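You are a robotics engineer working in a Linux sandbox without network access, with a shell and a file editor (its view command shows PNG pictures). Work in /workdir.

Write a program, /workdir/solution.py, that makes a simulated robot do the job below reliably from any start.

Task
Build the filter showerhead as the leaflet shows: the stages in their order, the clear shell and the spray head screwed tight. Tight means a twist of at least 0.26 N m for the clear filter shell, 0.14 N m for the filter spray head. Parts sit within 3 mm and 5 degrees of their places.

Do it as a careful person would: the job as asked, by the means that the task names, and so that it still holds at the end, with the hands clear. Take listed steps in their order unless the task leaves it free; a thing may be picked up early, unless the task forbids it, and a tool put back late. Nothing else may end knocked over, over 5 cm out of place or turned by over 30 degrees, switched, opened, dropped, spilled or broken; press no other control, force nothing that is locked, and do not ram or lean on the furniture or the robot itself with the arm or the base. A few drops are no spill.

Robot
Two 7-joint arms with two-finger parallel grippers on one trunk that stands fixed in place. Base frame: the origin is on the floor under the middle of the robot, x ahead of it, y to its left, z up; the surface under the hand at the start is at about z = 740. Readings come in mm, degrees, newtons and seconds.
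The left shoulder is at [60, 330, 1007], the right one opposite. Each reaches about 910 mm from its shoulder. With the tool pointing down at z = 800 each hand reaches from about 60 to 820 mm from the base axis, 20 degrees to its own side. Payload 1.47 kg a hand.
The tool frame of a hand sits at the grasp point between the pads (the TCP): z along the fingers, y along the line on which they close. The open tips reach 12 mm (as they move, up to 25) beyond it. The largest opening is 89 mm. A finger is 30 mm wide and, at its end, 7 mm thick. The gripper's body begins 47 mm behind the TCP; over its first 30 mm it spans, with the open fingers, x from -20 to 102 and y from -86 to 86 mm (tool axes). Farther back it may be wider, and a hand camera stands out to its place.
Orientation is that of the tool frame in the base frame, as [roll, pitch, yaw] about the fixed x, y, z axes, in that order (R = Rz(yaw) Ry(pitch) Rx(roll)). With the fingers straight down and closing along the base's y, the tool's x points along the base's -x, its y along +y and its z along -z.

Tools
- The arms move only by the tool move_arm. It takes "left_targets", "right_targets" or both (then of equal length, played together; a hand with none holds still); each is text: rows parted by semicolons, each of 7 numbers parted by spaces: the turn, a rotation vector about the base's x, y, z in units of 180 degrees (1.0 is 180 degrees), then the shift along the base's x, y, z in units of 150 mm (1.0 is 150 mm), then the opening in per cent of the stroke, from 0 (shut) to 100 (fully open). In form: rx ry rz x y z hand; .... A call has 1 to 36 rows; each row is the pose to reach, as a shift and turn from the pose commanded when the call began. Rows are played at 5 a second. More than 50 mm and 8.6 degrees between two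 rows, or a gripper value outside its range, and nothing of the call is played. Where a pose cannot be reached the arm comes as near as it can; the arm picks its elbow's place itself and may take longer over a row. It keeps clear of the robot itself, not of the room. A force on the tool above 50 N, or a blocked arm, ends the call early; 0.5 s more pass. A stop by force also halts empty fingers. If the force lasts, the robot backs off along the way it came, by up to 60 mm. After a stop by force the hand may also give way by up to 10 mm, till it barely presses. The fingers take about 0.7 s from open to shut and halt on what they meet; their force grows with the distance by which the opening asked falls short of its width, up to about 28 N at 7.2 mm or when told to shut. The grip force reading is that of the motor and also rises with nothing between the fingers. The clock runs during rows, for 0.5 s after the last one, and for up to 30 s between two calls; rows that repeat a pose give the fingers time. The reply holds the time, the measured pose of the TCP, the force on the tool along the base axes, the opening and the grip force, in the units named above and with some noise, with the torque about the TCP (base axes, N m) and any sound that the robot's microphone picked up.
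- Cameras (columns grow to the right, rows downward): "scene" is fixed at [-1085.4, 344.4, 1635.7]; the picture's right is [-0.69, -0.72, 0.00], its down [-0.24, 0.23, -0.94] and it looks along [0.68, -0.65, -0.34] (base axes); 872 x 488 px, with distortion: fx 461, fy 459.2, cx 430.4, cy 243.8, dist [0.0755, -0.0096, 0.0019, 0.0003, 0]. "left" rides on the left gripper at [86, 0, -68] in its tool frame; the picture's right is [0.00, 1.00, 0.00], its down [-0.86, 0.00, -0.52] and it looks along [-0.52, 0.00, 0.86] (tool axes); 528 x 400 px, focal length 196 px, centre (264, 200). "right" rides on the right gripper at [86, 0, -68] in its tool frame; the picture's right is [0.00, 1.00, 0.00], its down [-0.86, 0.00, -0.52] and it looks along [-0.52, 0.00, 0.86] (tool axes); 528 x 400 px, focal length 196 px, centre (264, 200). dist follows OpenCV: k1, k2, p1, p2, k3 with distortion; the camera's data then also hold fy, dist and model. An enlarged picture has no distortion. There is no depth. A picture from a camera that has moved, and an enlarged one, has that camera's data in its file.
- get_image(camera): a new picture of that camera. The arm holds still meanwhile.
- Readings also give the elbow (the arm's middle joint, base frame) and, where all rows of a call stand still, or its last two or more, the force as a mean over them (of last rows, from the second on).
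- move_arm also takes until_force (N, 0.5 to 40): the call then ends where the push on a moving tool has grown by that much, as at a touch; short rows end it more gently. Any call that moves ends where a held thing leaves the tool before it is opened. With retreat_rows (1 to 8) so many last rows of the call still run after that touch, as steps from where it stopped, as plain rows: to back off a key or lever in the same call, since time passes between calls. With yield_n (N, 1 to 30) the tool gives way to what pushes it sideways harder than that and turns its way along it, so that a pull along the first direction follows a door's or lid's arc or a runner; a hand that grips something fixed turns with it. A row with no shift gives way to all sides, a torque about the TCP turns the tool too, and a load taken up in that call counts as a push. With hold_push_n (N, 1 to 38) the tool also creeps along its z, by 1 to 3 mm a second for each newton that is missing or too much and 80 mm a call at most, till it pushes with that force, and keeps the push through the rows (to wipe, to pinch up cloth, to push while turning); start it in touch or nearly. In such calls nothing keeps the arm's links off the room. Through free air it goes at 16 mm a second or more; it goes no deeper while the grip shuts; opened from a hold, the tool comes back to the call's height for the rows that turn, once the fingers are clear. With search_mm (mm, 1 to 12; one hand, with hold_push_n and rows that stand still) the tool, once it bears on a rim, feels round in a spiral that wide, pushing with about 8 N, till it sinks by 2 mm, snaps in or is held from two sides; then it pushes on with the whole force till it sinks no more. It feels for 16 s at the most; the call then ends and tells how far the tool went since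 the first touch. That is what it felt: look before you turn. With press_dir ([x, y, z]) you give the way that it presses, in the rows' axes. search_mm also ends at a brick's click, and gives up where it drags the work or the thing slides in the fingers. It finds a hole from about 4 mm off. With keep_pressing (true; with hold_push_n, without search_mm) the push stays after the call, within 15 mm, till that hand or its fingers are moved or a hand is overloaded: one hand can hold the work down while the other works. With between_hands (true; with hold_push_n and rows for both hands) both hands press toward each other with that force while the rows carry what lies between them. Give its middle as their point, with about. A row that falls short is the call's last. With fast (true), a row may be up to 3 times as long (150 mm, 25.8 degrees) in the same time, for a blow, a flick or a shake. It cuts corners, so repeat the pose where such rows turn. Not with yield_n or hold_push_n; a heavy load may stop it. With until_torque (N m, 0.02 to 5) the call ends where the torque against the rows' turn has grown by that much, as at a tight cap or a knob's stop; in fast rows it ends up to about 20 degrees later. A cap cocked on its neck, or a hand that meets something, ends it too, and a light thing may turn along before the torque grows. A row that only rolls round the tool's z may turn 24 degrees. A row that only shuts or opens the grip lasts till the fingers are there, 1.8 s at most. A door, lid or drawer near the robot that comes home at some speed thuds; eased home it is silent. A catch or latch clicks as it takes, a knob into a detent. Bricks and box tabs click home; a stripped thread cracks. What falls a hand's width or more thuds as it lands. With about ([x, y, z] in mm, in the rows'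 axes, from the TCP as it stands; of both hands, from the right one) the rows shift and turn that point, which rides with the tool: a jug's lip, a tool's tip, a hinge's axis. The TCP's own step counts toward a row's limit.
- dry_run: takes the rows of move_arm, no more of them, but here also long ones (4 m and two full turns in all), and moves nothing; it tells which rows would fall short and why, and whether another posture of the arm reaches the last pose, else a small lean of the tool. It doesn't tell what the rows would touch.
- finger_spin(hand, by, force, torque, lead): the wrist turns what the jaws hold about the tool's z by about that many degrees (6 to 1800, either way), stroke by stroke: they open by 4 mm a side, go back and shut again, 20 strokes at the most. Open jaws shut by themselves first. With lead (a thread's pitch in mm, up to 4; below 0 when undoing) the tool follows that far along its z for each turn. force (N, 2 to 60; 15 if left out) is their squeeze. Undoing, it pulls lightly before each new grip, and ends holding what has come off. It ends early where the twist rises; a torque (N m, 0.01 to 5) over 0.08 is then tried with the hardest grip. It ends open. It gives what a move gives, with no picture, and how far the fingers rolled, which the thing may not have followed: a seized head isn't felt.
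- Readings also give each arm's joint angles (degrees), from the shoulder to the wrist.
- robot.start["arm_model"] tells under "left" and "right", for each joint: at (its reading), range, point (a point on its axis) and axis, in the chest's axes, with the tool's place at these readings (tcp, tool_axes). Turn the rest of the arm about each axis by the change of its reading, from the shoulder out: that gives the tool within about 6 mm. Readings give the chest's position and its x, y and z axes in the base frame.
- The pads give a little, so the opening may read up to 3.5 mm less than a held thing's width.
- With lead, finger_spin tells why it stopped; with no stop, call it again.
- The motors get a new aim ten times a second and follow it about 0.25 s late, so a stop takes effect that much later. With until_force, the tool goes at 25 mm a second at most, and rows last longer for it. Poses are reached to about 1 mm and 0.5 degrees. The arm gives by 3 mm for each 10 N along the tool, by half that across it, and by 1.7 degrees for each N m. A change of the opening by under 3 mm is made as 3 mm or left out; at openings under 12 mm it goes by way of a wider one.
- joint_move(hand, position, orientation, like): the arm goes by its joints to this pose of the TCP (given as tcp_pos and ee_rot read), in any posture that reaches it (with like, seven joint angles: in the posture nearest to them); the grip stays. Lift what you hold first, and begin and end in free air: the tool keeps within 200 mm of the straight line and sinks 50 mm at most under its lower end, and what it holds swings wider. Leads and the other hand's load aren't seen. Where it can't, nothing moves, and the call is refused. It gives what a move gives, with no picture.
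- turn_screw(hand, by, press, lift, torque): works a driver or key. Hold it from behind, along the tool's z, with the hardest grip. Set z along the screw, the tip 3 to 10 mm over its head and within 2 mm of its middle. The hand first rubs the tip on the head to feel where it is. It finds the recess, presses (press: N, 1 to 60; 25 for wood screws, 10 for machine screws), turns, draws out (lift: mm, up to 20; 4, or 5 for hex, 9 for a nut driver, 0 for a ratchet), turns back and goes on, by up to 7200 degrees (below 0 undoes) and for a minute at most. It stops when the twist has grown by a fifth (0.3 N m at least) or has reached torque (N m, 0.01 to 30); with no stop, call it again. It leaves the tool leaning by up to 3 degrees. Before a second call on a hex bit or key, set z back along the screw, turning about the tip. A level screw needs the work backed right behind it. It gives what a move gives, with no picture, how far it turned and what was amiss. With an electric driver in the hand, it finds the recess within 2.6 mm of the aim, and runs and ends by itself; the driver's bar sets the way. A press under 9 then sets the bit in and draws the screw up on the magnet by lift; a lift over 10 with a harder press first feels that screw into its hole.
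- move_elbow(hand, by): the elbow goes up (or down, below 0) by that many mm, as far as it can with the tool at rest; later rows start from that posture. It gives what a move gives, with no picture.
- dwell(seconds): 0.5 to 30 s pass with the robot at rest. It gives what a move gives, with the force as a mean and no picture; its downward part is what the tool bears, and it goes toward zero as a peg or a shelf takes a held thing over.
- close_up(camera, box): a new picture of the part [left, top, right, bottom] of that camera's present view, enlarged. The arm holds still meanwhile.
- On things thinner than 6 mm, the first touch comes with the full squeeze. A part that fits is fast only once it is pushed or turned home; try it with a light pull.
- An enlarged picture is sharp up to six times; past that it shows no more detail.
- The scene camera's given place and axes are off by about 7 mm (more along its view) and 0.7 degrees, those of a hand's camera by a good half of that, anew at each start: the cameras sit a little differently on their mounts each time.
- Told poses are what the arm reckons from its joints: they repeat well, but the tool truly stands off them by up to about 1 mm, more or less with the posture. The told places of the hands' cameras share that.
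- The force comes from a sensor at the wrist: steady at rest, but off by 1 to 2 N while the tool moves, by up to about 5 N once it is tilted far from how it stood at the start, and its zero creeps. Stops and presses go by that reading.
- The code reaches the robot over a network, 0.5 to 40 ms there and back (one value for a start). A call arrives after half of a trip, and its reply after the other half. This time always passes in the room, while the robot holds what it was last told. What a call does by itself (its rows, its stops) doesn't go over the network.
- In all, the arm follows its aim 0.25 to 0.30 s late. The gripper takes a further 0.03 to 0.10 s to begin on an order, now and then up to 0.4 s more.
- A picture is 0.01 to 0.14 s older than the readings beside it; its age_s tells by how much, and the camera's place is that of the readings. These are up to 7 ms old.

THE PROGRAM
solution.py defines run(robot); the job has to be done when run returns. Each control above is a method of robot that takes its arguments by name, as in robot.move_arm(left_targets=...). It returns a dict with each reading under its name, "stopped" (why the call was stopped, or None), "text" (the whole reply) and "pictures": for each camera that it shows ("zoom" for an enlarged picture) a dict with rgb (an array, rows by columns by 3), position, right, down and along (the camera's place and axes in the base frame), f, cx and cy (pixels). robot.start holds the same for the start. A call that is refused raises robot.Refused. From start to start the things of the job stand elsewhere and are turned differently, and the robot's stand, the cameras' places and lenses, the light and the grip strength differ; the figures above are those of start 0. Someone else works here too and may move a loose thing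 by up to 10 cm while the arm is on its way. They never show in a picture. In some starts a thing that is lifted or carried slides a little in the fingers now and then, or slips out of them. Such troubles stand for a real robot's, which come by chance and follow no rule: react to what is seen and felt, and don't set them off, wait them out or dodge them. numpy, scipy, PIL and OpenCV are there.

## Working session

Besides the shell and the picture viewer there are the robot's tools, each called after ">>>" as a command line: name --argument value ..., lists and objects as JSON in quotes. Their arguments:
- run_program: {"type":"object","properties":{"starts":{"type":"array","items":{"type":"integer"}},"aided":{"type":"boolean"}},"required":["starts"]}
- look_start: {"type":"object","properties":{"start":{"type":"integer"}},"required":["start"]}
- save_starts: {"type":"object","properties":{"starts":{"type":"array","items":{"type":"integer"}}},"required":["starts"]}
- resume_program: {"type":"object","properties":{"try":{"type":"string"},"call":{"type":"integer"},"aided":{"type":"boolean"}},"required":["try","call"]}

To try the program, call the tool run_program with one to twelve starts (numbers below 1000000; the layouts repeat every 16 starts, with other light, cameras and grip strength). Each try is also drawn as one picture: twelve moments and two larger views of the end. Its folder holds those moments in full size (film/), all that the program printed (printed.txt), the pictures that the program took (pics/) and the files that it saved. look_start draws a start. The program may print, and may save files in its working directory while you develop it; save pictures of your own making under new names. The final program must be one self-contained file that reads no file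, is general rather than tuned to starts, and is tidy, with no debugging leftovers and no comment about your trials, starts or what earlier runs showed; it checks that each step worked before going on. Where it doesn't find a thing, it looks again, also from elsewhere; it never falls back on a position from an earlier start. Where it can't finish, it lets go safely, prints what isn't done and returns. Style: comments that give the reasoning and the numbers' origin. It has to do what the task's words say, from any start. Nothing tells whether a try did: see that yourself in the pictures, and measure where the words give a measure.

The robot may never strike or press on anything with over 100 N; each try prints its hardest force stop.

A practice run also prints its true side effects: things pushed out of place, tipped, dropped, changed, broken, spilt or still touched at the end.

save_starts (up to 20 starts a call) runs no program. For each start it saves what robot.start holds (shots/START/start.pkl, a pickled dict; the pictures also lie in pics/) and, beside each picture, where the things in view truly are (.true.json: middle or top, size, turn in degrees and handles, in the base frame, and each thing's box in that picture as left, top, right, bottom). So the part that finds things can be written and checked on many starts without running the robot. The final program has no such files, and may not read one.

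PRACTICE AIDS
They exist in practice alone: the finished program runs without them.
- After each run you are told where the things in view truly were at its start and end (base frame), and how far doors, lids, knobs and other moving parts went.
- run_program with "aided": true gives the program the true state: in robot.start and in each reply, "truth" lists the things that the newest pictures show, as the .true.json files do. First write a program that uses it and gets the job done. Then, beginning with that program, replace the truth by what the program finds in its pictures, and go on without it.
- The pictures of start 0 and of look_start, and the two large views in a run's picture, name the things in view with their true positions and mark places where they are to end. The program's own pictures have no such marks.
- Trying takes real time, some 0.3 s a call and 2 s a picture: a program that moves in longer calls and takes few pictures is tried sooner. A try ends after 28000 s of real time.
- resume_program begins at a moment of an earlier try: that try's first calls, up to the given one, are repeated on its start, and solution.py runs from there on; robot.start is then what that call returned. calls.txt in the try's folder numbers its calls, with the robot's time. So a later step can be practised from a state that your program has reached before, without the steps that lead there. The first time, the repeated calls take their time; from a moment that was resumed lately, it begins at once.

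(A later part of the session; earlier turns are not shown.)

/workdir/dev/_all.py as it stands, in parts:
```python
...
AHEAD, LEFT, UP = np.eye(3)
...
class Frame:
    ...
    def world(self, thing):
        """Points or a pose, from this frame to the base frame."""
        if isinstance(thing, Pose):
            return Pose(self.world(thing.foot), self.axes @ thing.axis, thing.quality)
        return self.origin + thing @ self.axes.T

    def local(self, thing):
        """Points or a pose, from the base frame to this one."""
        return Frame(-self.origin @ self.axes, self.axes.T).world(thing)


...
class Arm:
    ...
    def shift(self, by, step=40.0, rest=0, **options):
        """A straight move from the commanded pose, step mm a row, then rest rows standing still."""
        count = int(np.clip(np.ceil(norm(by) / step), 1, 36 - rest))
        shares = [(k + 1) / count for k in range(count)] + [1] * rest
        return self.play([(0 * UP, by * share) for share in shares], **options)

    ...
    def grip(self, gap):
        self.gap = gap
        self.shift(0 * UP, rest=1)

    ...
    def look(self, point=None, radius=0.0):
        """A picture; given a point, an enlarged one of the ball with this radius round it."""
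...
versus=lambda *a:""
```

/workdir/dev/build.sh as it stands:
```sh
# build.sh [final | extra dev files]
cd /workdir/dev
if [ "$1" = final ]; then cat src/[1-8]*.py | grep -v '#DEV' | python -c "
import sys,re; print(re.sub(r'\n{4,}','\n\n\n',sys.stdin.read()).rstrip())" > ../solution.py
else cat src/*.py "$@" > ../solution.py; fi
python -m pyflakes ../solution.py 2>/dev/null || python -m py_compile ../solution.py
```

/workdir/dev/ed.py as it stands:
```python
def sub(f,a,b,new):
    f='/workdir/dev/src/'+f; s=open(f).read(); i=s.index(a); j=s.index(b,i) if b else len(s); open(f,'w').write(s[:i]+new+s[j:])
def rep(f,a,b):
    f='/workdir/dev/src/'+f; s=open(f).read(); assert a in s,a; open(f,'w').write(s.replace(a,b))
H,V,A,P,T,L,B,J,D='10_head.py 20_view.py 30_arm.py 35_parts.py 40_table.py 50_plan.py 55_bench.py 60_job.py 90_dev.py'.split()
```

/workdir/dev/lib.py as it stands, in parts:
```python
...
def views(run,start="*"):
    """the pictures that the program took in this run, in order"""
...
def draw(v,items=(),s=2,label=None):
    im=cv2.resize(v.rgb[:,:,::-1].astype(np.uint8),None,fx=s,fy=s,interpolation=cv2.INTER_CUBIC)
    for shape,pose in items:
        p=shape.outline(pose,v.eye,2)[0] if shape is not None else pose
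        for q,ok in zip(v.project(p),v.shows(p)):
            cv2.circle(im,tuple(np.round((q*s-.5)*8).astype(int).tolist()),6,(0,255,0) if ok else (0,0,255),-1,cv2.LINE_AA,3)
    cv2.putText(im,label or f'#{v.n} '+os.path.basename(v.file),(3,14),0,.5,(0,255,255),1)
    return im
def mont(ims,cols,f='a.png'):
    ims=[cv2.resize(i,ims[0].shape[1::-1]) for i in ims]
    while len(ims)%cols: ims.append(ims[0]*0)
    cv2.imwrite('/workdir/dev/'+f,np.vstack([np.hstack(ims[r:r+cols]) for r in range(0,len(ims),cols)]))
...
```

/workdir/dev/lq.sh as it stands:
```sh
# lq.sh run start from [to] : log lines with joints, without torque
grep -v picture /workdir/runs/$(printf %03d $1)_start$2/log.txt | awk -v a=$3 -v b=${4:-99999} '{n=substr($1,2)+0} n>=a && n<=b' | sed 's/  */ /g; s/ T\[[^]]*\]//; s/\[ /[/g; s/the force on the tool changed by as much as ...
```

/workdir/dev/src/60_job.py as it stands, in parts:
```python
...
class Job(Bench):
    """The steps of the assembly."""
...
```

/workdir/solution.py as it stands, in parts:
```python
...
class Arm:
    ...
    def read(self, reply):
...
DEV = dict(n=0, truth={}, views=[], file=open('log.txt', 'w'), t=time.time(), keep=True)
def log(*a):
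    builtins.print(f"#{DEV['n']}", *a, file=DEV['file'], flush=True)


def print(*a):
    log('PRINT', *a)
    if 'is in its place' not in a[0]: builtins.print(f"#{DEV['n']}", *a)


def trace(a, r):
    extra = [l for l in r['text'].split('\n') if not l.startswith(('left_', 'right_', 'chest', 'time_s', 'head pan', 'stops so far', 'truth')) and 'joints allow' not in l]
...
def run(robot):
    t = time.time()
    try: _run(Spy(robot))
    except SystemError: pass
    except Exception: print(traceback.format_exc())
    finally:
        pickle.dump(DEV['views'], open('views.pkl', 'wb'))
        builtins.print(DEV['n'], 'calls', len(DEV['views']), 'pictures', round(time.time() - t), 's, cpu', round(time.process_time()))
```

>>> run_program --starts '[16,17,18,19,20,23,24,25,26,28,29,30]' --aided true

```text
start 16: the program ran to its end; ended at 176 s after 108 calls; force stops 0; side effects: sf seal is still touched; picture: runs/043_start16/film.png
truly, at the start (base frame, mm): shower filter base middle [438.0, -185.0, 809.0], turned -15.0 degrees; filter housing seal middle [448.0, 34.0, 757.0], turned -89.0 degrees; steel filter screen middle [447.0, 124.0, 758.0], turned -89.0 degrees; cotton filter stage middle [646.0, -382.0, 747.0], turned 108.0 degrees; copper filter stage middle [664.0, 128.0, 755.0], turned 54.0 degrees; carbon filter stage middle [522.0, -179.0, 755.0], turned -167.0 degrees; mineral filter stage middle [576.0, 146.0, 755.0], turned -135.0 degrees; steel filter screen middle [453.0, -306.0, 758.0], turned -89.0 degrees; flow restrictor middle [386.0, -39.0, 757.0], turned -21.0 degrees; clear filter shell middle [607.0, -228.0, 776.0], turned -129.0 degrees; filter spray head middle [654.0, -2.0, 780.0], turned -99.0 degrees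; brown work board middle [535.0, -89.0, 752.0], turned -89.0 degrees
truly, at the end (base frame, mm): shower filter base middle [560.0, -89.0, 809.0], turned -30.0 degrees; filter housing seal middle [540.0, -28.0, 893.0], turned -74.0 degrees; steel filter screen middle [447.0, 124.0, 758.0], turned -89.0 degrees; cotton filter stage middle [646.0, -382.0, 747.0], turned 108.0 degrees; copper filter stage middle [664.0, 128.0, 755.0], turned 54.0 degrees; carbon filter stage middle [522.0, -179.0, 755.0], turned -167.0 degrees; mineral filter stage middle [576.0, 146.0, 755.0], turned -135.0 degrees; steel filter screen middle [453.0, -306.0, 758.0], turned -89.0 degrees; flow restrictor middle [386.0, -38.0, 757.0], turned -21.0 degrees; clear filter shell middle [618.0, -238.0, 776.0], turned -43.0 degrees; filter spray head middle [654.0, -2.0, 780.0], turned -99.0 degrees; brown work board middle [535.0, -89.0, 752.0], turned -89.0 degrees; shower filter leaflet middle [853.0, -19.0, 873.0], turned -82.0 degrees; carousel knob middle [514.0, -100.0, 548.0], turned -90.0 degrees; teal nail lacquer middle [524.0, 105.0, 564.0], turned -90.0 degrees; turntable bearing middle [519.0, 35.0, 537.0], turned -90.0 degrees
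#108 Traceback (most recent call last):
  File "solution.py", line 1572, in run
    try: _run(Spy(robot))
         ~~~~^^^^^^^^^^^^
  File "solution.py", line 1492, in run
    job.build()
    ~~~~~~~~~^^
  File "solution.py", line 1271, in build
    self.install(part)
    ~~~~~~~~~~~~^^^^^^
  File "solution.py", line 1282, in install
    self.insert(part)
    ~~~~~~~~~~~^^^^^^
  File "solution.py", line 1343, in insert
    self.locate_stack(plan.hand.shifted(UP * (mouth + 20 - fall)))
    ~~~~~~~~~~~~~~~~~^^^^^^^^^^^^^^^^^^^^^^^^^^^^^^^^^^^^^^^^^^^^^
  File "solution.py", line 1210, in locate_stack
    off = pose.foot - seat.foot if pose.quality > last.sure else None
                                                  ^^^^^^^^^
AttributeError: 'Part' object has no attribute 'sure'

108 calls 51 pictures 289 s, cpu 39

start 17: the program ran to its end; ended at 178 s after 113 calls; force stops 0; side effects: sf seal is still touched; picture: runs/043_start17/film.png
truly, at the start (base frame, mm): shower filter base middle [290.0, -61.0, 809.0], turned -109.0 degrees; filter housing seal middle [359.0, 134.0, 757.0], turned -90.0 degrees; steel filter screen middle [359.0, 225.0, 758.0], turned -90.0 degrees; cotton filter stage middle [530.0, -254.0, 755.0], turned -17.0 degrees; copper filter stage middle [560.0, 23.0, 755.0], turned 51.0 degrees; carbon filter stage middle [434.0, -77.0, 755.0], turned 95.0 degrees; mineral filter stage middle [415.0, 302.0, 747.0], turned -29.0 degrees; steel filter screen middle [359.0, -205.0, 758.0], turned -90.0 degrees; flow restrictor middle [298.0, 3.0, 757.0], turned -118.0 degrees; clear filter shell middle [523.0, -97.0, 776.0], turned -48.0 degrees; filter spray head middle [518.0, 167.0, 780.0], turned 16.0 degrees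; brown work board middle [444.0, 10.0, 752.0], turned -90.0 degrees; shower filter leaflet middle [754.0, 7.0, 873.0], turned -97.0 degrees
truly, at the end (base frame, mm): shower filter base middle [469.0, 10.0, 809.0], turned -89.0 degrees; filter housing seal middle [450.0, -50.0, 892.0], turned -104.0 degrees; steel filter screen middle [359.0, 225.0, 758.0], turned -90.0 degrees; copper filter stage middle [560.0, 23.0, 755.0], turned 51.0 degrees; carbon filter stage middle [434.0, -77.0, 755.0], turned 95.0 degrees; mineral filter stage middle [415.0, 302.0, 747.0], turned -29.0 degrees; flow restrictor middle [298.0, 3.0, 757.0], turned -118.0 degrees; clear filter shell middle [534.0, -87.0, 776.0], turned 38.0 degrees; filter spray head middle [518.0, 167.0, 780.0], turned 16.0 degrees; brown work board middle [444.0, 10.0, 752.0], turned -90.0 degrees; shower filter leaflet middle [754.0, 7.0, 873.0], turned -97.0 degrees
truly, parts that move: heated towel rail switch slides from 0 (shut) to 13 (open) mm: 0 at the start, 0 to 0 on the way, 0 at the end
#113 Traceback (most recent call last):
  File "solution.py", line 1572, in run
    try: _run(Spy(robot))
         ~~~~^^^^^^^^^^^^
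  File "solution.py", line 1492, in run
    job.build()
    ~~~~~~~~~^^
  File "solution.py", line 1271, in build
    self.install(part)
    ~~~~~~~~~~~~^^^^^^
  File "solution.py", line 1282, in install
    self.insert(part)
    ~~~~~~~~~~~^^^^^^
  File "solution.py", line 1343, in insert
    self.locate_stack(plan.hand.shifted(UP * (mouth + 20 - fall)))
    ~~~~~~~~~~~~~~~~~^^^^^^^^^^^^^^^^^^^^^^^^^^^^^^^^^^^^^^^^^^^^^
  File "solution.py", line 1210, in locate_stack
    off = pose.foot - seat.foot if pose.quality > last.sure else None
                                                  ^^^^^^^^^
AttributeError: 'Part' object has no attribute 'sure'

113 calls 55 pictures 333 s, cpu 43

start 18: the program ran to its end; ended at 234 s after 138 calls; force stops 0; side effects: sf screen a is still touched; picture: runs/043_start18/film.png
truly, at the start (base frame, mm): shower filter base middle [480.0, -146.0, 809.0], turned -80.0 degrees; filter housing seal middle [443.0, -18.0, 757.0], turned -92.0 degrees; steel filter screen middle [446.0, 73.0, 758.0], turned -92.0 degrees; cotton filter stage middle [674.0, -412.0, 754.0], turned -47.0 degrees; copper filter stage middle [605.0, 23.0, 755.0], turned -136.0 degrees; carbon filter stage middle [538.0, -240.0, 755.0], turned 88.0 degrees; mineral filter stage middle [514.0, 152.0, 747.0], turned 65.0 degrees; steel filter screen middle [434.0, -357.0, 758.0], turned -92.0 degrees; flow restrictor middle [476.0, -214.0, 757.0], turned -156.0 degrees; clear filter shell middle [648.0, -291.0, 775.0], turned 177.0 degrees; filter spray head middle [639.0, -203.0, 780.0], turned 4.0 degrees; brown work board middle [525.0, -145.0, 752.0], turned -92.0 degrees
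truly, at the end (base frame, mm): shower filter base middle [550.0, -145.0, 809.0], turned -92.0 degrees; filter housing seal middle [444.0, -17.0, 757.0], turned -90.0 degrees; steel filter screen middle [551.0, -145.0, 892.0], turned -92.0 degrees; cotton filter stage middle [674.0, -413.0, 754.0], turned -47.0 degrees; copper filter stage middle [605.0, 23.0, 755.0], turned -136.0 degrees; carbon filter stage middle [539.0, -240.0, 755.0], turned 88.0 degrees; mineral filter stage middle [514.0, 152.0, 747.0], turned 65.0 degrees; steel filter screen middle [434.0, -357.0, 758.0], turned -92.0 degrees; flow restrictor middle [476.0, -214.0, 757.0], turned -156.0 degrees; clear filter shell middle [648.0, -296.0, 775.0], turned -95.0 degrees; filter spray head middle [639.0, -203.0, 780.0], turned 4.0 degrees; brown work board middle [525.0, -145.0, 752.0], turned -92.0 degrees; shower filter leaflet middle [859.0, -185.0, 873.0], turned -98.0 degrees
#104 Trouble with the seal: the arm was stopped on its way: stopped in row 4 (right hand): the held thing left the tool; the commanded pose is now the measured one.
#138 Traceback (most recent call last):
  File "solution.py", line 1572, in run
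    try: _run(Spy(robot))
         ~~~~^^^^^^^^^^^^
  File "solution.py", line 1492, in run
    job.build()
    ~~~~~~~~~^^
  File "solution.py", line 1271, in build
    self.install(part)
    ~~~~~~~~~~~~^^^^^^
  File "solution.py", line 1282, in install
    self.insert(part)
    ~~~~~~~~~~~^^^^^^
  File "solution.py", line 1343, in insert
    self.locate_stack(plan.hand.shifted(UP * (mouth + 20 - fall)))
    ~~~~~~~~~~~~~~~~~^^^^^^^^^^^^^^^^^^^^^^^^^^^^^^^^^^^^^^^^^^^^^
  File "solution.py", line 1210, in locate_stack
    off = pose.foot - seat.foot if pose.quality > last.sure else None
                                                  ^^^^^^^^^
AttributeError: 'Part' object has no attribute 'sure'

138 calls 58 pictures 383 s, cpu 49

start 19: the program ran to its end; ended at 167 s after 105 calls; force stops 0; side effects: sf seal is still touched; picture: runs/043_start19/film.png
truly, at the start (base frame, mm): shower filter base middle [364.0, -72.0, 809.0], turned 13.0 degrees; filter housing seal middle [405.0, 139.0, 757.0], turned -91.0 degrees; steel filter screen middle [406.0, 230.0, 758.0], turned -90.0 degrees; cotton filter stage middle [623.0, -264.0, 752.0], turned -20.0 degrees; copper filter stage middle [633.0, -40.0, 755.0], turned 92.0 degrees; carbon filter stage middle [491.0, -67.0, 755.0], turned 36.0 degrees; mineral filter stage middle [516.0, 103.0, 755.0], turned -43.0 degrees; steel filter screen middle [402.0, -200.0, 758.0], turned -90.0 degrees; flow restrictor middle [337.0, 39.0, 757.0], turned -106.0 degrees; clear filter shell middle [624.0, -130.0, 776.0], turned 90.0 degrees; filter spray head middle [656.0, 296.0, 772.0], turned 175.0 degrees; brown work board middle [489.0, 14.0, 752.0], turned -90.0 degrees
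truly, at the end (base frame, mm): shower filter base middle [514.0, 14.0, 809.0], turned 31.0 degrees; filter housing seal middle [493.0, 74.0, 893.0], turned -77.0 degrees; steel filter screen middle [406.0, 230.0, 758.0], turned -90.0 degrees; cotton filter stage middle [623.0, -264.0, 752.0], turned -20.0 degrees; copper filter stage middle [633.0, -40.0, 755.0], turned 92.0 degrees; carbon filter stage middle [491.0, -67.0, 755.0], turned 36.0 degrees; mineral filter stage middle [516.0, 103.0, 755.0], turned -43.0 degrees; steel filter screen middle [402.0, -200.0, 758.0], turned -90.0 degrees; flow restrictor middle [337.0, 39.0, 757.0], turned -106.0 degrees; clear filter shell middle [609.0, -130.0, 776.0], turned 175.0 degrees; filter spray head middle [656.0, 296.0, 772.0], turned 175.0 degrees; brown work board middle [489.0, 14.0, 752.0], turned -90.0 degrees; shower filter leaflet middle [820.0, 10.0, 873.0], turned -102.0 degrees
#105 Traceback (most recent call last):
  File "solution.py", line 1572, in run
    try: _run(Spy(robot))
         ~~~~^^^^^^^^^^^^
  File "solution.py", line 1492, in run
    job.build()
    ~~~~~~~~~^^
  File "solution.py", line 1271, in build
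    self.install(part)
    ~~~~~~~~~~~~^^^^^^
  File "solution.py", line 1282, in install
    self.insert(part)
    ~~~~~~~~~~~^^^^^^
  File "solution.py", line 1343, in insert
    self.locate_stack(plan.hand.shifted(UP * (mouth + 20 - fall)))
    ~~~~~~~~~~~~~~~~~^^^^^^^^^^^^^^^^^^^^^^^^^^^^^^^^^^^^^^^^^^^^^
  File "solution.py", line 1210, in locate_stack
    off = pose.foot - seat.foot if pose.quality > last.sure else None
                                                  ^^^^^^^^^
AttributeError: 'Part' object has no attribute 'sure'

105 calls 50 pictures 303 s, cpu 41

start 20: the program ran to its end; ended at 196 s after 118 calls; force stops 0; side effects: none; picture: runs/043_start20/film.png
truly, at the start (base frame, mm): shower filter base middle [446.0, -40.0, 809.0], turned 58.0 degrees; filter housing seal middle [498.0, 59.0, 757.0], turned -89.0 degrees; steel filter screen middle [496.0, 149.0, 758.0], turned -89.0 degrees; cotton filter stage middle [695.0, -384.0, 747.0], turned 97.0 degrees; copper filter stage middle [728.0, -4.0, 755.0], turned -76.0 degrees; carbon filter stage middle [528.0, -51.0, 755.0], turned -95.0 degrees; mineral filter stage middle [571.0, 68.0, 755.0], turned -169.0 degrees; steel filter screen middle [504.0, -281.0, 758.0], turned -89.0 degrees; flow restrictor middle [431.0, -201.0, 757.0], turned -105.0 degrees; clear filter shell middle [654.0, -200.0, 776.0], turned -179.0 degrees; filter spray head middle [672.0, -84.0, 780.0], turned 10.0 degrees; brown work board middle [585.0, -64.0, 752.0], turned -89.0 degrees
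truly, at the end (base frame, mm): shower filter base middle [610.0, -64.0, 809.0], turned -30.0 degrees; filter housing seal middle [496.0, 59.0, 757.0], turned -89.0 degrees; steel filter screen middle [496.0, 149.0, 758.0], turned -89.0 degrees; cotton filter stage middle [695.0, -384.0, 747.0], turned 97.0 degrees; copper filter stage middle [728.0, -4.0, 755.0], turned -76.0 degrees; carbon filter stage middle [528.0, -51.0, 755.0], turned -95.0 degrees; mineral filter stage middle [571.0, 68.0, 755.0], turned -169.0 degrees; steel filter screen middle [504.0, -281.0, 758.0], turned -89.0 degrees; flow restrictor middle [431.0, -201.0, 757.0], turned -105.0 degrees; clear filter shell middle [654.0, -215.0, 776.0], turned -93.0 degrees; filter spray head middle [672.0, -84.0, 780.0], turned 10.0 degrees
#106 Trouble with the seal: the arm was stopped on its way: stopped in row 1 (right hand): the held thing left the tool; the commanded pose is now the measured one.
#110 Trouble with the seal: there is no room to press it home.
#112 Trouble with the seal: there is no room to press it home.
#114 Trouble with the seal: there is no room to press it home.
#116 Trouble with the seal: there is no room to press it home.
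#116 Stopped: the seal can't be put in its place. Not in place: seal, lower screen, cotton stage, copper stage, carbon stage, mineral stage, upper screen, shell, restrictor, spray head.
118 calls 57 pictures 331 s, cpu 48

start 23: the program ran to its end; ended at 173 s after 102 calls; force stops 0; side effects: sf seal is still touched; picture: runs/043_start23/film.png
truly, at the start (base frame, mm): shower filter base middle [410.0, -99.0, 809.0], turned 176.0 degrees; filter housing seal middle [459.0, 84.0, 757.0], turned -90.0 degrees; steel filter screen middle [459.0, 175.0, 758.0], turned -90.0 degrees; cotton filter stage middle [584.0, -214.0, 755.0], turned 146.0 degrees; copper filter stage middle [644.0, 143.0, 755.0], turned 143.0 degrees; carbon filter stage middle [376.0, -21.0, 753.0], turned -38.0 degrees; mineral filter stage middle [565.0, 113.0, 755.0], turned -95.0 degrees; steel filter screen middle [459.0, -255.0, 758.0], turned -90.0 degrees; flow restrictor middle [376.0, -269.0, 749.0], turned 75.0 degrees; clear filter shell middle [667.0, -61.0, 776.0], turned -7.0 degrees; filter spray head middle [602.0, 286.0, 772.0], turned 7.0 degrees; brown work board middle [544.0, -40.0, 752.0], turned -90.0 degrees
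truly, at the end (base frame, mm): shower filter base middle [569.0, -40.0, 809.0], turned 149.0 degrees; filter housing seal middle [550.0, -99.0, 892.0], turned -104.0 degrees; steel filter screen middle [459.0, 175.0, 758.0], turned -90.0 degrees; cotton filter stage middle [584.0, -214.0, 755.0], turned 146.0 degrees; copper filter stage middle [644.0, 143.0, 755.0], turned 143.0 degrees; carbon filter stage middle [376.0, -21.0, 753.0], turned -38.0 degrees; mineral filter stage middle [565.0, 113.0, 755.0], turned -95.0 degrees; flow restrictor middle [376.0, -269.0, 749.0], turned 75.0 degrees; clear filter shell middle [669.0, -46.0, 776.0], turned 78.0 degrees; filter spray head middle [602.0, 286.0, 772.0], turned 7.0 degrees; brown work board middle [544.0, -40.0, 752.0], turned -90.0 degrees; shower filter leaflet middle [850.0, -3.0, 873.0], turned -94.0 degrees
truly, parts that move: heated towel rail switch slides from 0 (shut) to 13 (open) mm: 0 at the start, 0 to 0 on the way, 0 at the end
#102 Traceback (most recent call last):
  File "solution.py", line 1572, in run
    try: _run(Spy(robot))
         ~~~~^^^^^^^^^^^^
  File "solution.py", line 1492, in run
    job.build()
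    ~~~~~~~~~^^
  File "solution.py", line 1271, in build
    self.install(part)
    ~~~~~~~~~~~~^^^^^^
  File "solution.py", line 1282, in install
    self.insert(part)
    ~~~~~~~~~~~^^^^^^
  File "solution.py", line 1343, in insert
    self.locate_stack(plan.hand.shifted(UP * (mouth + 20 - fall)))
    ~~~~~~~~~~~~~~~~~^^^^^^^^^^^^^^^^^^^^^^^^^^^^^^^^^^^^^^^^^^^^^
  File "solution.py", line 1210, in locate_stack
    off = pose.foot - seat.foot if pose.quality > last.sure else None
                                                  ^^^^^^^^^
AttributeError: 'Part' object has no attribute 'sure'

102 calls 51 pictures 329 s, cpu 47

start 24: the program ran to its end; ended at 165 s after 88 calls; force stops 0; side effects: sf seal is still touched; picture: runs/043_start24/film.png
truly, at the start (base frame, mm): shower filter base middle [419.0, -40.0, 809.0], turned -90.0 degrees; filter housing seal middle [309.0, 84.0, 757.0], turned -90.0 degrees; steel filter screen middle [309.0, 175.0, 758.0], turned -90.0 degrees; cotton filter stage middle [309.0, -337.0, 747.0], turned -146.0 degrees; copper filter stage middle [536.0, 290.0, 747.0], turned -147.0 degrees; carbon filter stage middle [390.0, -198.0, 755.0], turned 32.0 degrees; mineral filter stage middle [412.0, 252.0, 747.0], turned -63.0 degrees; steel filter screen middle [309.0, -255.0, 758.0], turned -90.0 degrees; flow restrictor middle [364.0, -36.0, 757.0], turned 120.0 degrees; clear filter shell middle [505.0, -50.0, 776.0], turned -70.0 degrees; filter spray head middle [486.0, 56.0, 780.0], turned -35.0 degrees; brown work board middle [394.0, -40.0, 752.0], turned -90.0 degrees; shower filter leaflet middle [719.0, -95.0, 873.0], turned -98.0 degrees
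truly, at the end (base frame, mm): shower filter base middle [419.0, -40.0, 809.0], turned -90.0 degrees; filter housing seal middle [400.0, -20.0, 895.0], turned 1.0 degrees; steel filter screen middle [309.0, 175.0, 758.0], turned -90.0 degrees; cotton filter stage middle [309.0, -337.0, 747.0], turned -146.0 degrees; copper filter stage middle [536.0, 290.0, 747.0], turned -147.0 degrees; carbon filter stage middle [390.0, -198.0, 755.0], turned 32.0 degrees; mineral filter stage middle [412.0, 252.0, 747.0], turned -63.0 degrees; steel filter screen middle [309.0, -255.0, 758.0], turned -90.0 degrees; flow restrictor middle [364.0, -36.0, 757.0], turned 120.0 degrees; clear filter shell middle [505.0, -50.0, 776.0], turned -70.0 degrees; filter spray head middle [486.0, 56.0, 780.0], turned -35.0 degrees; brown work board middle [394.0, -40.0, 752.0], turned -90.0 degrees; shower filter leaflet middle [719.0, -95.0, 873.0], turned -98.0 degrees
#88 Traceback (most recent call last):
  File "solution.py", line 1572, in run
    try: _run(Spy(robot))
         ~~~~^^^^^^^^^^^^
  File "solution.py", line 1492, in run
    job.build()
    ~~~~~~~~~^^
  File "solution.py", line 1271, in build
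    self.install(part)
    ~~~~~~~~~~~~^^^^^^
  File "solution.py", line 1282, in install
    self.insert(part)
    ~~~~~~~~~~~^^^^^^
  File "solution.py", line 1343, in insert
    self.locate_stack(plan.hand.shifted(UP * (mouth + 20 - fall)))
    ~~~~~~~~~~~~~~~~~^^^^^^^^^^^^^^^^^^^^^^^^^^^^^^^^^^^^^^^^^^^^^
  File "solution.py", line 1210, in locate_stack
    off = pose.foot - seat.foot if pose.quality > last.sure else None
                                                  ^^^^^^^^^
AttributeError: 'Part' object has no attribute 'sure'

88 calls 44 pictures 295 s, cpu 50

start 25: the program ran to its end; ended at 157 s after 102 calls; force stops 0; side effects: sf seal is still touched; picture: runs/043_start25/film.png
truly, at the start (base frame, mm): shower filter base middle [392.0, 34.0, 809.0], turned 56.0 degrees; filter housing seal middle [436.0, 175.0, 757.0], turned -88.0 degrees; steel filter screen middle [433.0, 266.0, 758.0], turned -88.0 degrees; cotton filter stage middle [533.0, -188.0, 755.0], turned -29.0 degrees; copper filter stage middle [704.0, 344.0, 747.0], turned 119.0 degrees; carbon filter stage middle [479.0, -19.0, 755.0], turned -76.0 degrees; mineral filter stage middle [554.0, 353.0, 747.0], turned -99.0 degrees; steel filter screen middle [448.0, -164.0, 758.0], turned -88.0 degrees; flow restrictor middle [481.0, -68.0, 757.0], turned 71.0 degrees; clear filter shell middle [646.0, 4.0, 776.0], turned 120.0 degrees; filter spray head middle [654.0, 175.0, 780.0], turned -21.0 degrees; brown work board middle [526.0, 53.0, 752.0], turned -88.0 degrees
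truly, at the end (base frame, mm): shower filter base middle [550.0, 54.0, 809.0], turned 32.0 degrees; filter housing seal middle [550.0, 94.0, 894.0], turned -73.0 degrees; steel filter screen middle [433.0, 266.0, 758.0], turned -88.0 degrees; cotton filter stage middle [533.0, -188.0, 755.0], turned -29.0 degrees; copper filter stage middle [704.0, 344.0, 747.0], turned 119.0 degrees; carbon filter stage middle [479.0, -19.0, 755.0], turned -76.0 degrees; mineral filter stage middle [554.0, 353.0, 747.0], turned -99.0 degrees; steel filter screen middle [448.0, -164.0, 758.0], turned -88.0 degrees; flow restrictor middle [481.0, -68.0, 757.0], turned 71.0 degrees; clear filter shell middle [644.0, 3.0, 776.0], turned -176.0 degrees; filter spray head middle [654.0, 175.0, 780.0], turned -21.0 degrees; brown work board middle [526.0, 53.0, 752.0], turned -88.0 degrees; shower filter leaflet middle [844.0, -38.0, 873.0], turned -96.0 degrees
#102 Traceback (most recent call last):
  File "solution.py", line 1572, in run
    try: _run(Spy(robot))
         ~~~~^^^^^^^^^^^^
  File "solution.py", line 1492, in run
    job.build()
    ~~~~~~~~~^^
  File "solution.py", line 1271, in build
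    self.install(part)
    ~~~~~~~~~~~~^^^^^^
  File "solution.py", line 1282, in install
    self.insert(part)
    ~~~~~~~~~~~^^^^^^
  File "solution.py", line 1343, in insert
    self.locate_stack(plan.hand.shifted(UP * (mouth + 20 - fall)))
    ~~~~~~~~~~~~~~~~~^^^^^^^^^^^^^^^^^^^^^^^^^^^^^^^^^^^^^^^^^^^^^
  File "solution.py", line 1210, in locate_stack
    off = pose.foot - seat.foot if pose.quality > last.sure else None
                                                  ^^^^^^^^^
AttributeError: 'Part' object has no attribute 'sure'

102 calls 49 pictures 282 s, cpu 35

start 26: the program ran to its end; ended at 169 s after 106 calls; force stops 0; side effects: sf seal is still touched; picture: runs/043_start26/film.png
truly, at the start (base frame, mm): shower filter base middle [505.0, -43.0, 809.0], turned -83.0 degrees; filter housing seal middle [409.0, 185.0, 757.0], turned -90.0 degrees; steel filter screen middle [409.0, 275.0, 758.0], turned -90.0 degrees; cotton filter stage middle [485.0, -213.0, 753.0], turned 39.0 degrees; copper filter stage middle [624.0, 266.0, 755.0], turned -17.0 degrees; carbon filter stage middle [373.0, -79.0, 755.0], turned -25.0 degrees; mineral filter stage middle [499.0, 334.0, 753.0], turned 104.0 degrees; steel filter screen middle [409.0, -155.0, 758.0], turned -90.0 degrees; flow restrictor middle [396.0, -23.0, 757.0], turned 153.0 degrees; clear filter shell middle [627.0, 44.0, 776.0], turned 65.0 degrees; filter spray head middle [642.0, 363.0, 772.0], turned -166.0 degrees; brown work board middle [494.0, 60.0, 752.0], turned -90.0 degrees
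truly, at the end (base frame, mm): shower filter base middle [519.0, 60.0, 809.0], turned -88.0 degrees; filter housing seal middle [499.0, 120.0, 895.0], turned -90.0 degrees; steel filter screen middle [409.0, 275.0, 758.0], turned -90.0 degrees; cotton filter stage middle [485.0, -213.0, 753.0], turned 39.0 degrees; copper filter stage middle [624.0, 266.0, 755.0], turned -17.0 degrees; carbon filter stage middle [373.0, -79.0, 755.0], turned -25.0 degrees; mineral filter stage middle [499.0, 334.0, 753.0], turned 104.0 degrees; steel filter screen middle [409.0, -155.0, 758.0], turned -90.0 degrees; flow restrictor middle [396.0, -23.0, 757.0], turned 153.0 degrees; clear filter shell middle [625.0, 45.0, 776.0], turned 129.0 degrees; filter spray head middle [642.0, 363.0, 772.0], turned -166.0 degrees; brown work board middle [494.0, 60.0, 752.0], turned -90.0 degrees; shower filter leaflet middle [822.0, 73.0, 873.0], turned -91.0 degrees
#106 Traceback (most recent call last):
  File "solution.py", line 1572, in run
    try: _run(Spy(robot))
         ~~~~^^^^^^^^^^^^
  File "solution.py", line 1492, in run
    job.build()
    ~~~~~~~~~^^
  File "solution.py", line 1271, in build
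    self.install(part)
    ~~~~~~~~~~~~^^^^^^
  File "solution.py", line 1282, in install
    self.insert(part)
    ~~~~~~~~~~~^^^^^^
  File "solution.py", line 1343, in insert
    self.locate_stack(plan.hand.shifted(UP * (mouth + 20 - fall)))
    ~~~~~~~~~~~~~~~~~^^^^^^^^^^^^^^^^^^^^^^^^^^^^^^^^^^^^^^^^^^^^^
  File "solution.py", line 1210, in locate_stack
    off = pose.foot - seat.foot if pose.quality > last.sure else None
                                                  ^^^^^^^^^
AttributeError: 'Part' object has no attribute 'sure'

106 calls 51 pictures 305 s, cpu 38

start 28: the program ran to its end; ended at 174 s after 103 calls; force stops 0; side effects: sf seal is still touched; picture: runs/043_start28/film.png
truly, at the start (base frame, mm): shower filter base middle [491.0, -80.0, 809.0], turned 139.0 degrees; filter housing seal middle [499.0, 56.0, 757.0], turned -90.0 degrees; steel filter screen middle [498.0, 146.0, 758.0], turned -90.0 degrees; cotton filter stage middle [647.0, -387.0, 747.0], turned 178.0 degrees; copper filter stage middle [678.0, 118.0, 755.0], turned -147.0 degrees; carbon filter stage middle [436.0, -229.0, 755.0], turned -109.0 degrees; mineral filter stage middle [580.0, 47.0, 755.0], turned 83.0 degrees; steel filter screen middle [502.0, -284.0, 758.0], turned -90.0 degrees; flow restrictor middle [582.0, -162.0, 757.0], turned -112.0 degrees; clear filter shell middle [666.0, -115.0, 776.0], turned 41.0 degrees; filter spray head middle [705.0, -14.0, 780.0], turned 127.0 degrees; brown work board middle [585.0, -68.0, 752.0], turned -90.0 degrees
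truly, at the end (base frame, mm): shower filter base middle [610.0, -68.0, 809.0], turned 150.0 degrees; filter housing seal middle [589.0, -129.0, 893.0], turned -90.0 degrees; steel filter screen middle [498.0, 146.0, 758.0], turned -90.0 degrees; cotton filter stage middle [647.0, -387.0, 747.0], turned 178.0 degrees; copper filter stage middle [678.0, 118.0, 755.0], turned -147.0 degrees; carbon filter stage middle [436.0, -229.0, 755.0], turned -109.0 degrees; mineral filter stage middle [580.0, 47.0, 755.0], turned 83.0 degrees; steel filter screen middle [502.0, -284.0, 758.0], turned -90.0 degrees; flow restrictor middle [582.0, -162.0, 757.0], turned -112.0 degrees; clear filter shell middle [658.0, -105.0, 776.0], turned 126.0 degrees; filter spray head middle [705.0, -14.0, 780.0], turned 127.0 degrees; brown work board middle [585.0, -68.0, 752.0], turned -90.0 degrees; shower filter leaflet middle [893.0, -152.0, 873.0], turned -89.0 degrees; purple lip tint middle [564.0, -170.0, 566.0], turned -90.0 degrees; orange lip tint middle [564.0, -30.0, 566.0], turned -90.0 degrees; carousel knob middle [564.0, -100.0, 548.0], turned -90.0 degrees
#103 Traceback (most recent call last):
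  File "solution.py", line 1572, in run
    try: _run(Spy(robot))
         ~~~~^^^^^^^^^^^^
  File "solution.py", line 1492, in run
    job.build()
    ~~~~~~~~~^^
  File "solution.py", line 1271, in build
    self.install(part)
    ~~~~~~~~~~~~^^^^^^
  File "solution.py", line 1282, in install
    self.insert(part)
    ~~~~~~~~~~~^^^^^^
  File "solution.py", line 1343, in insert
    self.locate_stack(plan.hand.shifted(UP * (mouth + 20 - fall)))
    ~~~~~~~~~~~~~~~~~^^^^^^^^^^^^^^^^^^^^^^^^^^^^^^^^^^^^^^^^^^^^^
  File "solution.py", line 1210, in locate_stack
    off = pose.foot - seat.foot if pose.quality > last.sure else None
                                                  ^^^^^^^^^
AttributeError: 'Part' object has no attribute 'sure'

103 calls 50 pictures 310 s, cpu 43

start 29: the program ran to its end; ended at 241 s after 144 calls; force stops 0; side effects: sf screen b is still touched; picture: runs/043_start29/film.png
truly, at the start (base frame, mm): shower filter base middle [305.0, 77.0, 809.0], turned -93.0 degrees; filter housing seal middle [309.0, 184.0, 757.0], turned -90.0 degrees; steel filter screen middle [309.0, 275.0, 758.0], turned -90.0 degrees; cotton filter stage middle [508.0, -177.0, 755.0], turned -176.0 degrees; copper filter stage middle [526.0, 310.0, 755.0], turned -126.0 degrees; carbon filter stage middle [231.0, 6.0, 754.0], turned -16.0 degrees; mineral filter stage middle [389.0, 290.0, 755.0], turned 119.0 degrees; steel filter screen middle [309.0, -155.0, 758.0], turned -90.0 degrees; flow restrictor middle [227.0, -86.0, 749.0], turned -176.0 degrees; clear filter shell middle [448.0, -43.0, 776.0], turned 165.0 degrees; filter spray head middle [465.0, 153.0, 780.0], turned -178.0 degrees; shower filter leaflet middle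 [682.0, -2.0, 873.0], turned -92.0 degrees; brown work board middle [394.0, 60.0, 752.0], turned -90.0 degrees
truly, at the end (base frame, mm): shower filter base middle [419.0, 60.0, 809.0], turned -91.0 degrees; filter housing seal middle [309.0, 174.0, 757.0], turned -82.0 degrees; steel filter screen middle [309.0, 275.0, 758.0], turned -90.0 degrees; cotton filter stage middle [508.0, -177.0, 755.0], turned -176.0 degrees; copper filter stage middle [526.0, 310.0, 755.0], turned -126.0 degrees; carbon filter stage middle [231.0, 6.0, 754.0], turned -16.0 degrees; mineral filter stage middle [389.0, 290.0, 755.0], turned 119.0 degrees; steel filter screen middle [419.0, 59.0, 891.0], turned -90.0 degrees; flow restrictor middle [227.0, -86.0, 749.0], turned -176.0 degrees; clear filter shell middle [448.0, -43.0, 776.0], turned 165.0 degrees; filter spray head middle [465.0, 153.0, 780.0], turned -178.0 degrees; brown work board middle [394.0, 60.0, 752.0], turned -90.0 degrees; shower filter leaflet middle [682.0, -2.0, 873.0], turned -92.0 degrees
truly, parts that move: heated towel rail switch slides from 0 (shut) to 13 (open) mm: 0 at the start, 0 to 0 on the way, 0 at the end
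#107 Trouble with the seal: the arm was stopped on its way: stopped in row 5 (right hand): the held thing left the tool; the commanded pose is now the measured one.
#144 Traceback (most recent call last):
  File "solution.py", line 1572, in run
    try: _run(Spy(robot))
         ~~~~^^^^^^^^^^^^
  File "solution.py", line 1492, in run
    job.build()
    ~~~~~~~~~^^
  File "solution.py", line 1271, in build
    self.install(part)
    ~~~~~~~~~~~~^^^^^^
  File "solution.py", line 1282, in install
    self.insert(part)
    ~~~~~~~~~~~^^^^^^
  File "solution.py", line 1343, in insert
    self.locate_stack(plan.hand.shifted(UP * (mouth + 20 - fall)))
    ~~~~~~~~~~~~~~~~~^^^^^^^^^^^^^^^^^^^^^^^^^^^^^^^^^^^^^^^^^^^^^
  File "solution.py", line 1210, in locate_stack
    off = pose.foot - seat.foot if pose.quality > last.sure else None
                                                  ^^^^^^^^^
AttributeError: 'Part' object has no attribute 'sure'

144 calls 57 pictures 382 s, cpu 43

start 30: the program ran to its end; ended at 188 s after 121 calls; force stops 0; side effects: sf seal is still touched; picture: runs/043_start30/film.png
truly, at the start (base frame, mm): shower filter base middle [456.0, -64.0, 809.0], turned -76.0 degrees; filter housing seal middle [403.0, 82.0, 757.0], turned -89.0 degrees; steel filter screen middle [401.0, 172.0, 758.0], turned -89.0 degrees; cotton filter stage middle [489.0, -276.0, 755.0], turned -3.0 degrees; copper filter stage middle [586.0, 233.0, 753.0], turned -115.0 degrees; carbon filter stage middle [341.0, -234.0, 755.0], turned 35.0 degrees; mineral filter stage middle [493.0, 94.0, 755.0], turned -89.0 degrees; steel filter screen middle [410.0, -258.0, 758.0], turned -89.0 degrees; flow restrictor middle [375.0, -48.0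, 757.0], turned -89.0 degrees; clear filter shell middle [613.0, -147.0, 776.0], turned 121.0 degrees; filter spray head middle [615.0, 13.0, 780.0], turned -152.0 degrees; brown work board middle [491.0, -41.0, 752.0], turned -89.0 degrees; shower filter leaflet middle [812.0, -107.0, 873.0], turned -82.0 degrees
truly, at the end (base frame, mm): shower filter base middle [515.0, -40.0, 809.0], turned -88.0 degrees; filter housing seal middle [496.0, -100.0, 893.0], turned -104.0 degrees; steel filter screen middle [401.0, 172.0, 758.0], turned -89.0 degrees; copper filter stage middle [586.0, 233.0, 753.0], turned -115.0 degrees; mineral filter stage middle [493.0, 94.0, 755.0], turned -89.0 degrees; flow restrictor middle [375.0, -48.0, 757.0], turned -89.0 degrees; clear filter shell middle [601.0, -154.0, 776.0], turned -154.0 degrees; filter spray head middle [615.0, 13.0, 780.0], turned -152.0 degrees; brown work board middle [491.0, -41.0, 752.0], turned -89.0 degrees; shower filter leaflet middle [812.0, -107.0, 873.0], turned -82.0 degrees; purple work board middle [574.0, -50.0, 536.0], turned -90.0 degrees; turntable bearing middle [469.0, 85.0, 537.0], turned -90.0 degrees
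#121 Traceback (most recent call last):
  File "solution.py", line 1572, in run
    try: _run(Spy(robot))
         ~~~~^^^^^^^^^^^^
  File "solution.py", line 1492, in run
    job.build()
    ~~~~~~~~~^^
  File "solution.py", line 1271, in build
    self.install(part)
    ~~~~~~~~~~~~^^^^^^
  File "solution.py", line 1282, in install
    self.insert(part)
    ~~~~~~~~~~~^^^^^^
  File "solution.py", line 1343, in insert
    self.locate_stack(plan.hand.shifted(UP * (mouth + 20 - fall)))
    ~~~~~~~~~~~~~~~~~^^^^^^^^^^^^^^^^^^^^^^^^^^^^^^^^^^^^^^^^^^^^^
  File "solution.py", line 1210, in locate_stack
    off = pose.foot - seat.foot if pose.quality > last.sure else None
                                                  ^^^^^^^^^
AttributeError: 'Part' object has no attribute 'sure'

121 calls 57 pictures 342 s, cpu 45
```

```bash
cd /workdir/dev; python - <<'EOF'
from ed import *
rep(B,"last.sure","SURE")
rep(D,"    except Exception: print(traceback.format_exc())","    except Exception: log('CRASH', traceback.format_exc()); builtins.print('CRASH', traceback.format_exc()[-90:])")
rep(D,"builtins.print(f\"#{DEV['n']}\", *a)\n\n\ndef trace","builtins.print(f\"#{DEV['n']}\", a[0].replace('Trouble with the ', '').replace('the arm was stopped on its way: stopped in ', '')[:90])\n\n\ndef trace")
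EOF
cat > attrs.py <<'EOF'
"""attributes that are read but never defined in the file nor known from the libraries"""
import ast,sys,numpy as np,cv2,itertools,functools,collections
from scipy.spatial.transform import Rotation
t=ast.parse(open('/workdir/solution.py').read()); d=set(); u=set()
for n in ast.walk(t):
    if isinstance(n,ast.Attribute): (d if isinstance(n.ctx,ast.Store) else u).add(n.attr)
    elif isinstance(n,ast.FunctionDef): d.add(n.name)
    elif isinstance(n,ast.keyword): d.add(n.arg)
    elif isinstance(n,ast.ClassDef): d|={m.id for b in n.body if isinstance(b,ast.Assign) for m in ast.walk(b) if isinstance(m,ast.Name)}
    elif isinstance(n,ast.Call) and getattr(n.func,'attr','')=='namedtuple': d|=set(n.args[1].value.split())
for o in (np,np.ndarray,np.linalg,np.maximum,cv2,itertools,functools,collections,Rotation,dict,list,str,set): d|=set(dir(o))
print('unknown attrs:',sorted(u-d-set('_replace x move_arm get_image close_up joint_move _getframe co_name f_back f_code f_locals format_exc process_time time print b64decode loads'.split())))
EOF
echo 'python attrs.py' >> build.sh; sh build.sh
for s in 16 17 18 19 20 23 24 25 26 28 29 30; do echo "$s $(grep -E 'PLAN seal|THERE|LOWERED base' ../runs/043_start$s/log.txt | sed -n '/PLAN seal/,+1p' | sed 's/THERE.*ERR/ERR/; s/true.*//' | tr '\n' ' ') base tries $(grep -c 'LOWERED base' ../runs/043_start$s/log.txt)"; done; for s in 18:102 20:104 29:105; do W=170 sh lq.sh 43 ${s%:*} $((${s#*:}-1)) $((${s#*:}+2)) | grep -v 'THERE\|PRINT' | sed 's/ q\[[^]]*\]//'; done
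```

```text
unknown attrs: []
16 #96 PLAN seal left 127 hold 1 winding 75 gap 22 #104 ERR[ 0.8 -0.2 -0.8]   base tries 1
17 #98 PLAN seal right 124 hold 0 winding 75 gap 22 #109 ERR[-0.1  0.5  0.1]   base tries 1
18 #93 PLAN seal right 122 hold 0 winding 90 gap 22 #102 ERR[ 0.3  0.7 -0.5]   base tries 1
19 #94 PLAN seal left 127 hold 0 winding 75 gap 22 #101 ERR[-0.3  0.4  0.5]   base tries 1
20 #97 PLAN seal right 119 hold 0 winding 90 gap 22 #103 ERR[-0.2  0.3 -0.2]   base tries 1
23 #93 PLAN seal right 121 hold 0 winding 75 gap 22 #98 ERR[-0.4  1.3  0.3]   base tries 1
24 #74 PLAN seal left 144 hold 0 winding 90 gap 22 #83 ERR[0.8 0.1 0. ]   base tries 0
25 #91 PLAN seal left 122 hold 0 winding 90 gap 22 #98 ERR[ 0.3 -0.3 -0.3]   base tries 1
26 #96 PLAN seal left 127 hold 0 winding 90 gap 22 #102 ERR[-1.1 -0.8  0.2]   base tries 1
28 #92 PLAN seal right 119 hold 0 winding 90 gap 22 #99 ERR[-1.  -0.6 -0.7]   base tries 1
29 #97 PLAN seal right 127 hold 0 winding 75 gap 22 #104 ERR[ 0.4 -0.1 -0.1]   base tries 2
30 #111 PLAN seal right 121 hold 0 winding 75 gap 22 #117 ERR[ 0.4 -0.9 -0.2]   base tries 2
#101 shift<lower<pick r t164 p[416.7 -24.2 779.3] w90 tilt48 F[0.2 -0.1 0.2] op23.2 g0.0
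#103 shift<grip<pick r t165 p[416.7 -24.2 779.3] w90 tilt48 F[0.2 -0.2 0. ] op4.0 g25.8
#104 shift<pick r t166 p[416.6 -24.6 799.6] w90 tilt48 F[0.2 0.1 0.1] op0.0 g22.0 stopped in row 4 (right hand): the held thing left the tool; 
#104 shift<grip<pick r t170 p[471.8 52. 779.3] w90 tilt48 F[0.4 -0.9 -1.5] op4.1 g23.8
#105 shift<pick r t172 p[471.6 52.3 798.9] w90 tilt48 F[0.6 -0.9 -1.6] op0.0 g19.2
#105 PLACING seal 67 winding 90 fall 19.0
#106 follow<travel<vantage<locate_stack r t173 p[471.7 52.5 799.4] w90 tilt48 F[0.5 -0.9 -1.4] op0.0 g19.6 stopped in row 1 (right hand): the h
#105 shift<grip<pick r t167 p[285.6 170. 780.4] w75 tilt48 F[0.3 -0.1 -0.3] op3.5 g25.5
#106 shift<pick r t168 p[285.7 170.6 800. ] w75 tilt48 F[-0.7 -0.2 -0.3] op3.5 g24.8
#106 PLACING seal 70 winding 90 fall 18.0
#107 follow<travel<vantage<locate_stack r t170 p[328.9 80. 893.3] w83 tilt48 F[-0.5 -0.1 -0.1] op0.0 g22.3 stopped in row 5 (right hand): the hel
```

```bash
cd /workdir/dev; cat > x1.py <<'EOF'
def _build(self):
    part = self.parts[1]; arm = self.arm; pose = self.table.loose[part]; h = arm.hand.local(pose)
    arm.grip(0)
    for k, dz in enumerate((0, 0, 3, 0, 3, 0, 4, 4, 4, 4, 4, 10)):
        arm.shift(UP * dz, step=5, rest=5)
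        v = arm.look(arm.hand.world(np.array([-14, 0, 22.])), 22)
        log('LIFT', k, arm.opening, versus(part, arm.hand.world(h)))
    raise SystemError
Job.build = _build
EOF
python resume.py 43 20 103 x1.py
```

```text
unknown attrs: []
```

>>> resume_program --try "043_start20" --call 103 --aided true

```text
start 20: the program ran to its end; ended at 189 s after 17 calls; force stops 0; side effects: none; picture: runs/044_start20/film.png
truly, at the start (base frame, mm): shower filter base middle [446.0, -40.0, 809.0], turned 58.0 degrees; filter housing seal middle [498.0, 59.0, 757.0], turned -89.0 degrees; steel filter screen middle [496.0, 149.0, 758.0], turned -89.0 degrees; cotton filter stage middle [695.0, -384.0, 747.0], turned 97.0 degrees; copper filter stage middle [728.0, -4.0, 755.0], turned -76.0 degrees; carbon filter stage middle [528.0, -51.0, 755.0], turned -95.0 degrees; mineral filter stage middle [571.0, 68.0, 755.0], turned -169.0 degrees; steel filter screen middle [504.0, -281.0, 758.0], turned -89.0 degrees; flow restrictor middle [431.0, -201.0, 757.0], turned -105.0 degrees; clear filter shell middle [654.0, -200.0, 776.0], turned -179.0 degrees; filter spray head middle [672.0, -84.0, 780.0], turned 10.0 degrees; brown work board middle [585.0, -64.0, 752.0], turned -89.0 degrees
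truly, at the end (base frame, mm): shower filter base middle [610.0, -64.0, 809.0], turned -30.0 degrees; filter housing seal middle [497.0, 59.0, 757.0], turned -89.0 degrees; steel filter screen middle [496.0, 149.0, 758.0], turned -89.0 degrees; cotton filter stage middle [695.0, -384.0, 747.0], turned 97.0 degrees; copper filter stage middle [728.0, -4.0, 755.0], turned -76.0 degrees; carbon filter stage middle [528.0, -51.0, 755.0], turned -95.0 degrees; mineral filter stage middle [571.0, 68.0, 755.0], turned -169.0 degrees; steel filter screen middle [504.0, -281.0, 758.0], turned -89.0 degrees; flow restrictor middle [431.0, -201.0, 757.0], turned -105.0 degrees; clear filter shell middle [654.0, -215.0, 776.0], turned -93.0 degrees; filter spray head middle [672.0, -84.0, 780.0], turned 10.0 degrees
#119 Stopped: row 5 (right hand): the held thing left the tool; the commanded pose is now the m
120 calls 7 pictures 31 s, cpu 1
```

```bash
cd /workdir/dev; W=150 sh lq.sh 44 20 104 130 | sed 's/ q\[[^]]*\]//'; python -c "
from lib import *
V=views(44); mont([draw(v,s=.8) for v in V[::max(1,len(V)//6)][:8]],4)"
```

```text
#104 shift<grip<_build r t170 p[472. 52.1 779.4] w90 tilt48 F[0.3 -0.8 -1.6] op4.1 g22.9
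#105 shift<_build r t172 p[472. 52.1 779.4] w90 tilt48 F[0.5 -1. -1.4] op4.1 g23.2
#106 LIFT 0 4.1 ERR[-1. 0.2 -1.2] true tilt 1 yaw -89.0
#107 shift<_build r t174 p[472. 52.1 779.4] w90 tilt48 F[0.6 -1. -1.6] op4.1 g23.6
#108 LIFT 1 4.1 ERR[-1. 0.2 -1.2] true tilt 2 yaw -89.0
#109 shift<_build r t176 p[471.9 52.1 782.2] w90 tilt48 F[0.6 -0.8 -1.4] op4.1 g23.8
#110 LIFT 2 4.1 ERR[-1.1 0.2 -1.4] true tilt 2 yaw -89.0
#111 shift<_build r t177 p[471.9 52.1 782.3] w90 tilt48 F[0.7 -0.7 -1.3] op4.1 g23.7
#112 LIFT 3 4.1 ERR[-1.1 0.2 -1.3] true tilt 2 yaw -89.0
#113 shift<_build r t179 p[471.9 52. 784.7] w90 tilt48 F[0.8 -0.9 -1.6] op4.1 g23.4
#114 LIFT 4 4.1 ERR[-1.1 0.1 -0.9] true tilt 2 yaw -89.0
#115 shift<_build r t181 p[471.9 52. 784.8] w90 tilt48 F[0.7 -0.9 -1.5] op4.1 g23.6
#116 LIFT 5 4.1 ERR[-1.1 0.1 -0.8] true tilt 2 yaw -89.0
#117 shift<_build r t183 p[472. 52.3 789.2] w90 tilt48 F[0.4 -1.2 -1.5] op4.1 g23.8
#118 LIFT 6 4.1 ERR[-1. 0.4 -1.4] true tilt 2 yaw -89.0
#119 shift<_build r t184 p[471.9 52.1 793.3] w90 tilt48 F[0.3 -1.2 -1.4] op0.0 g19.9 stopped in row 5 (right hand): the hel
#119 PRINT Stopped: the arm was stopped on its way: stopped in row 5 (right hand): the held thing left the tool; the commanded pose is now the measure
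#120 follow<travel<park r t189 p[330.2 -430.2 1067.2] w60 tilt0 F[1. -0.1 -0.3] op0.0 g19.4
```

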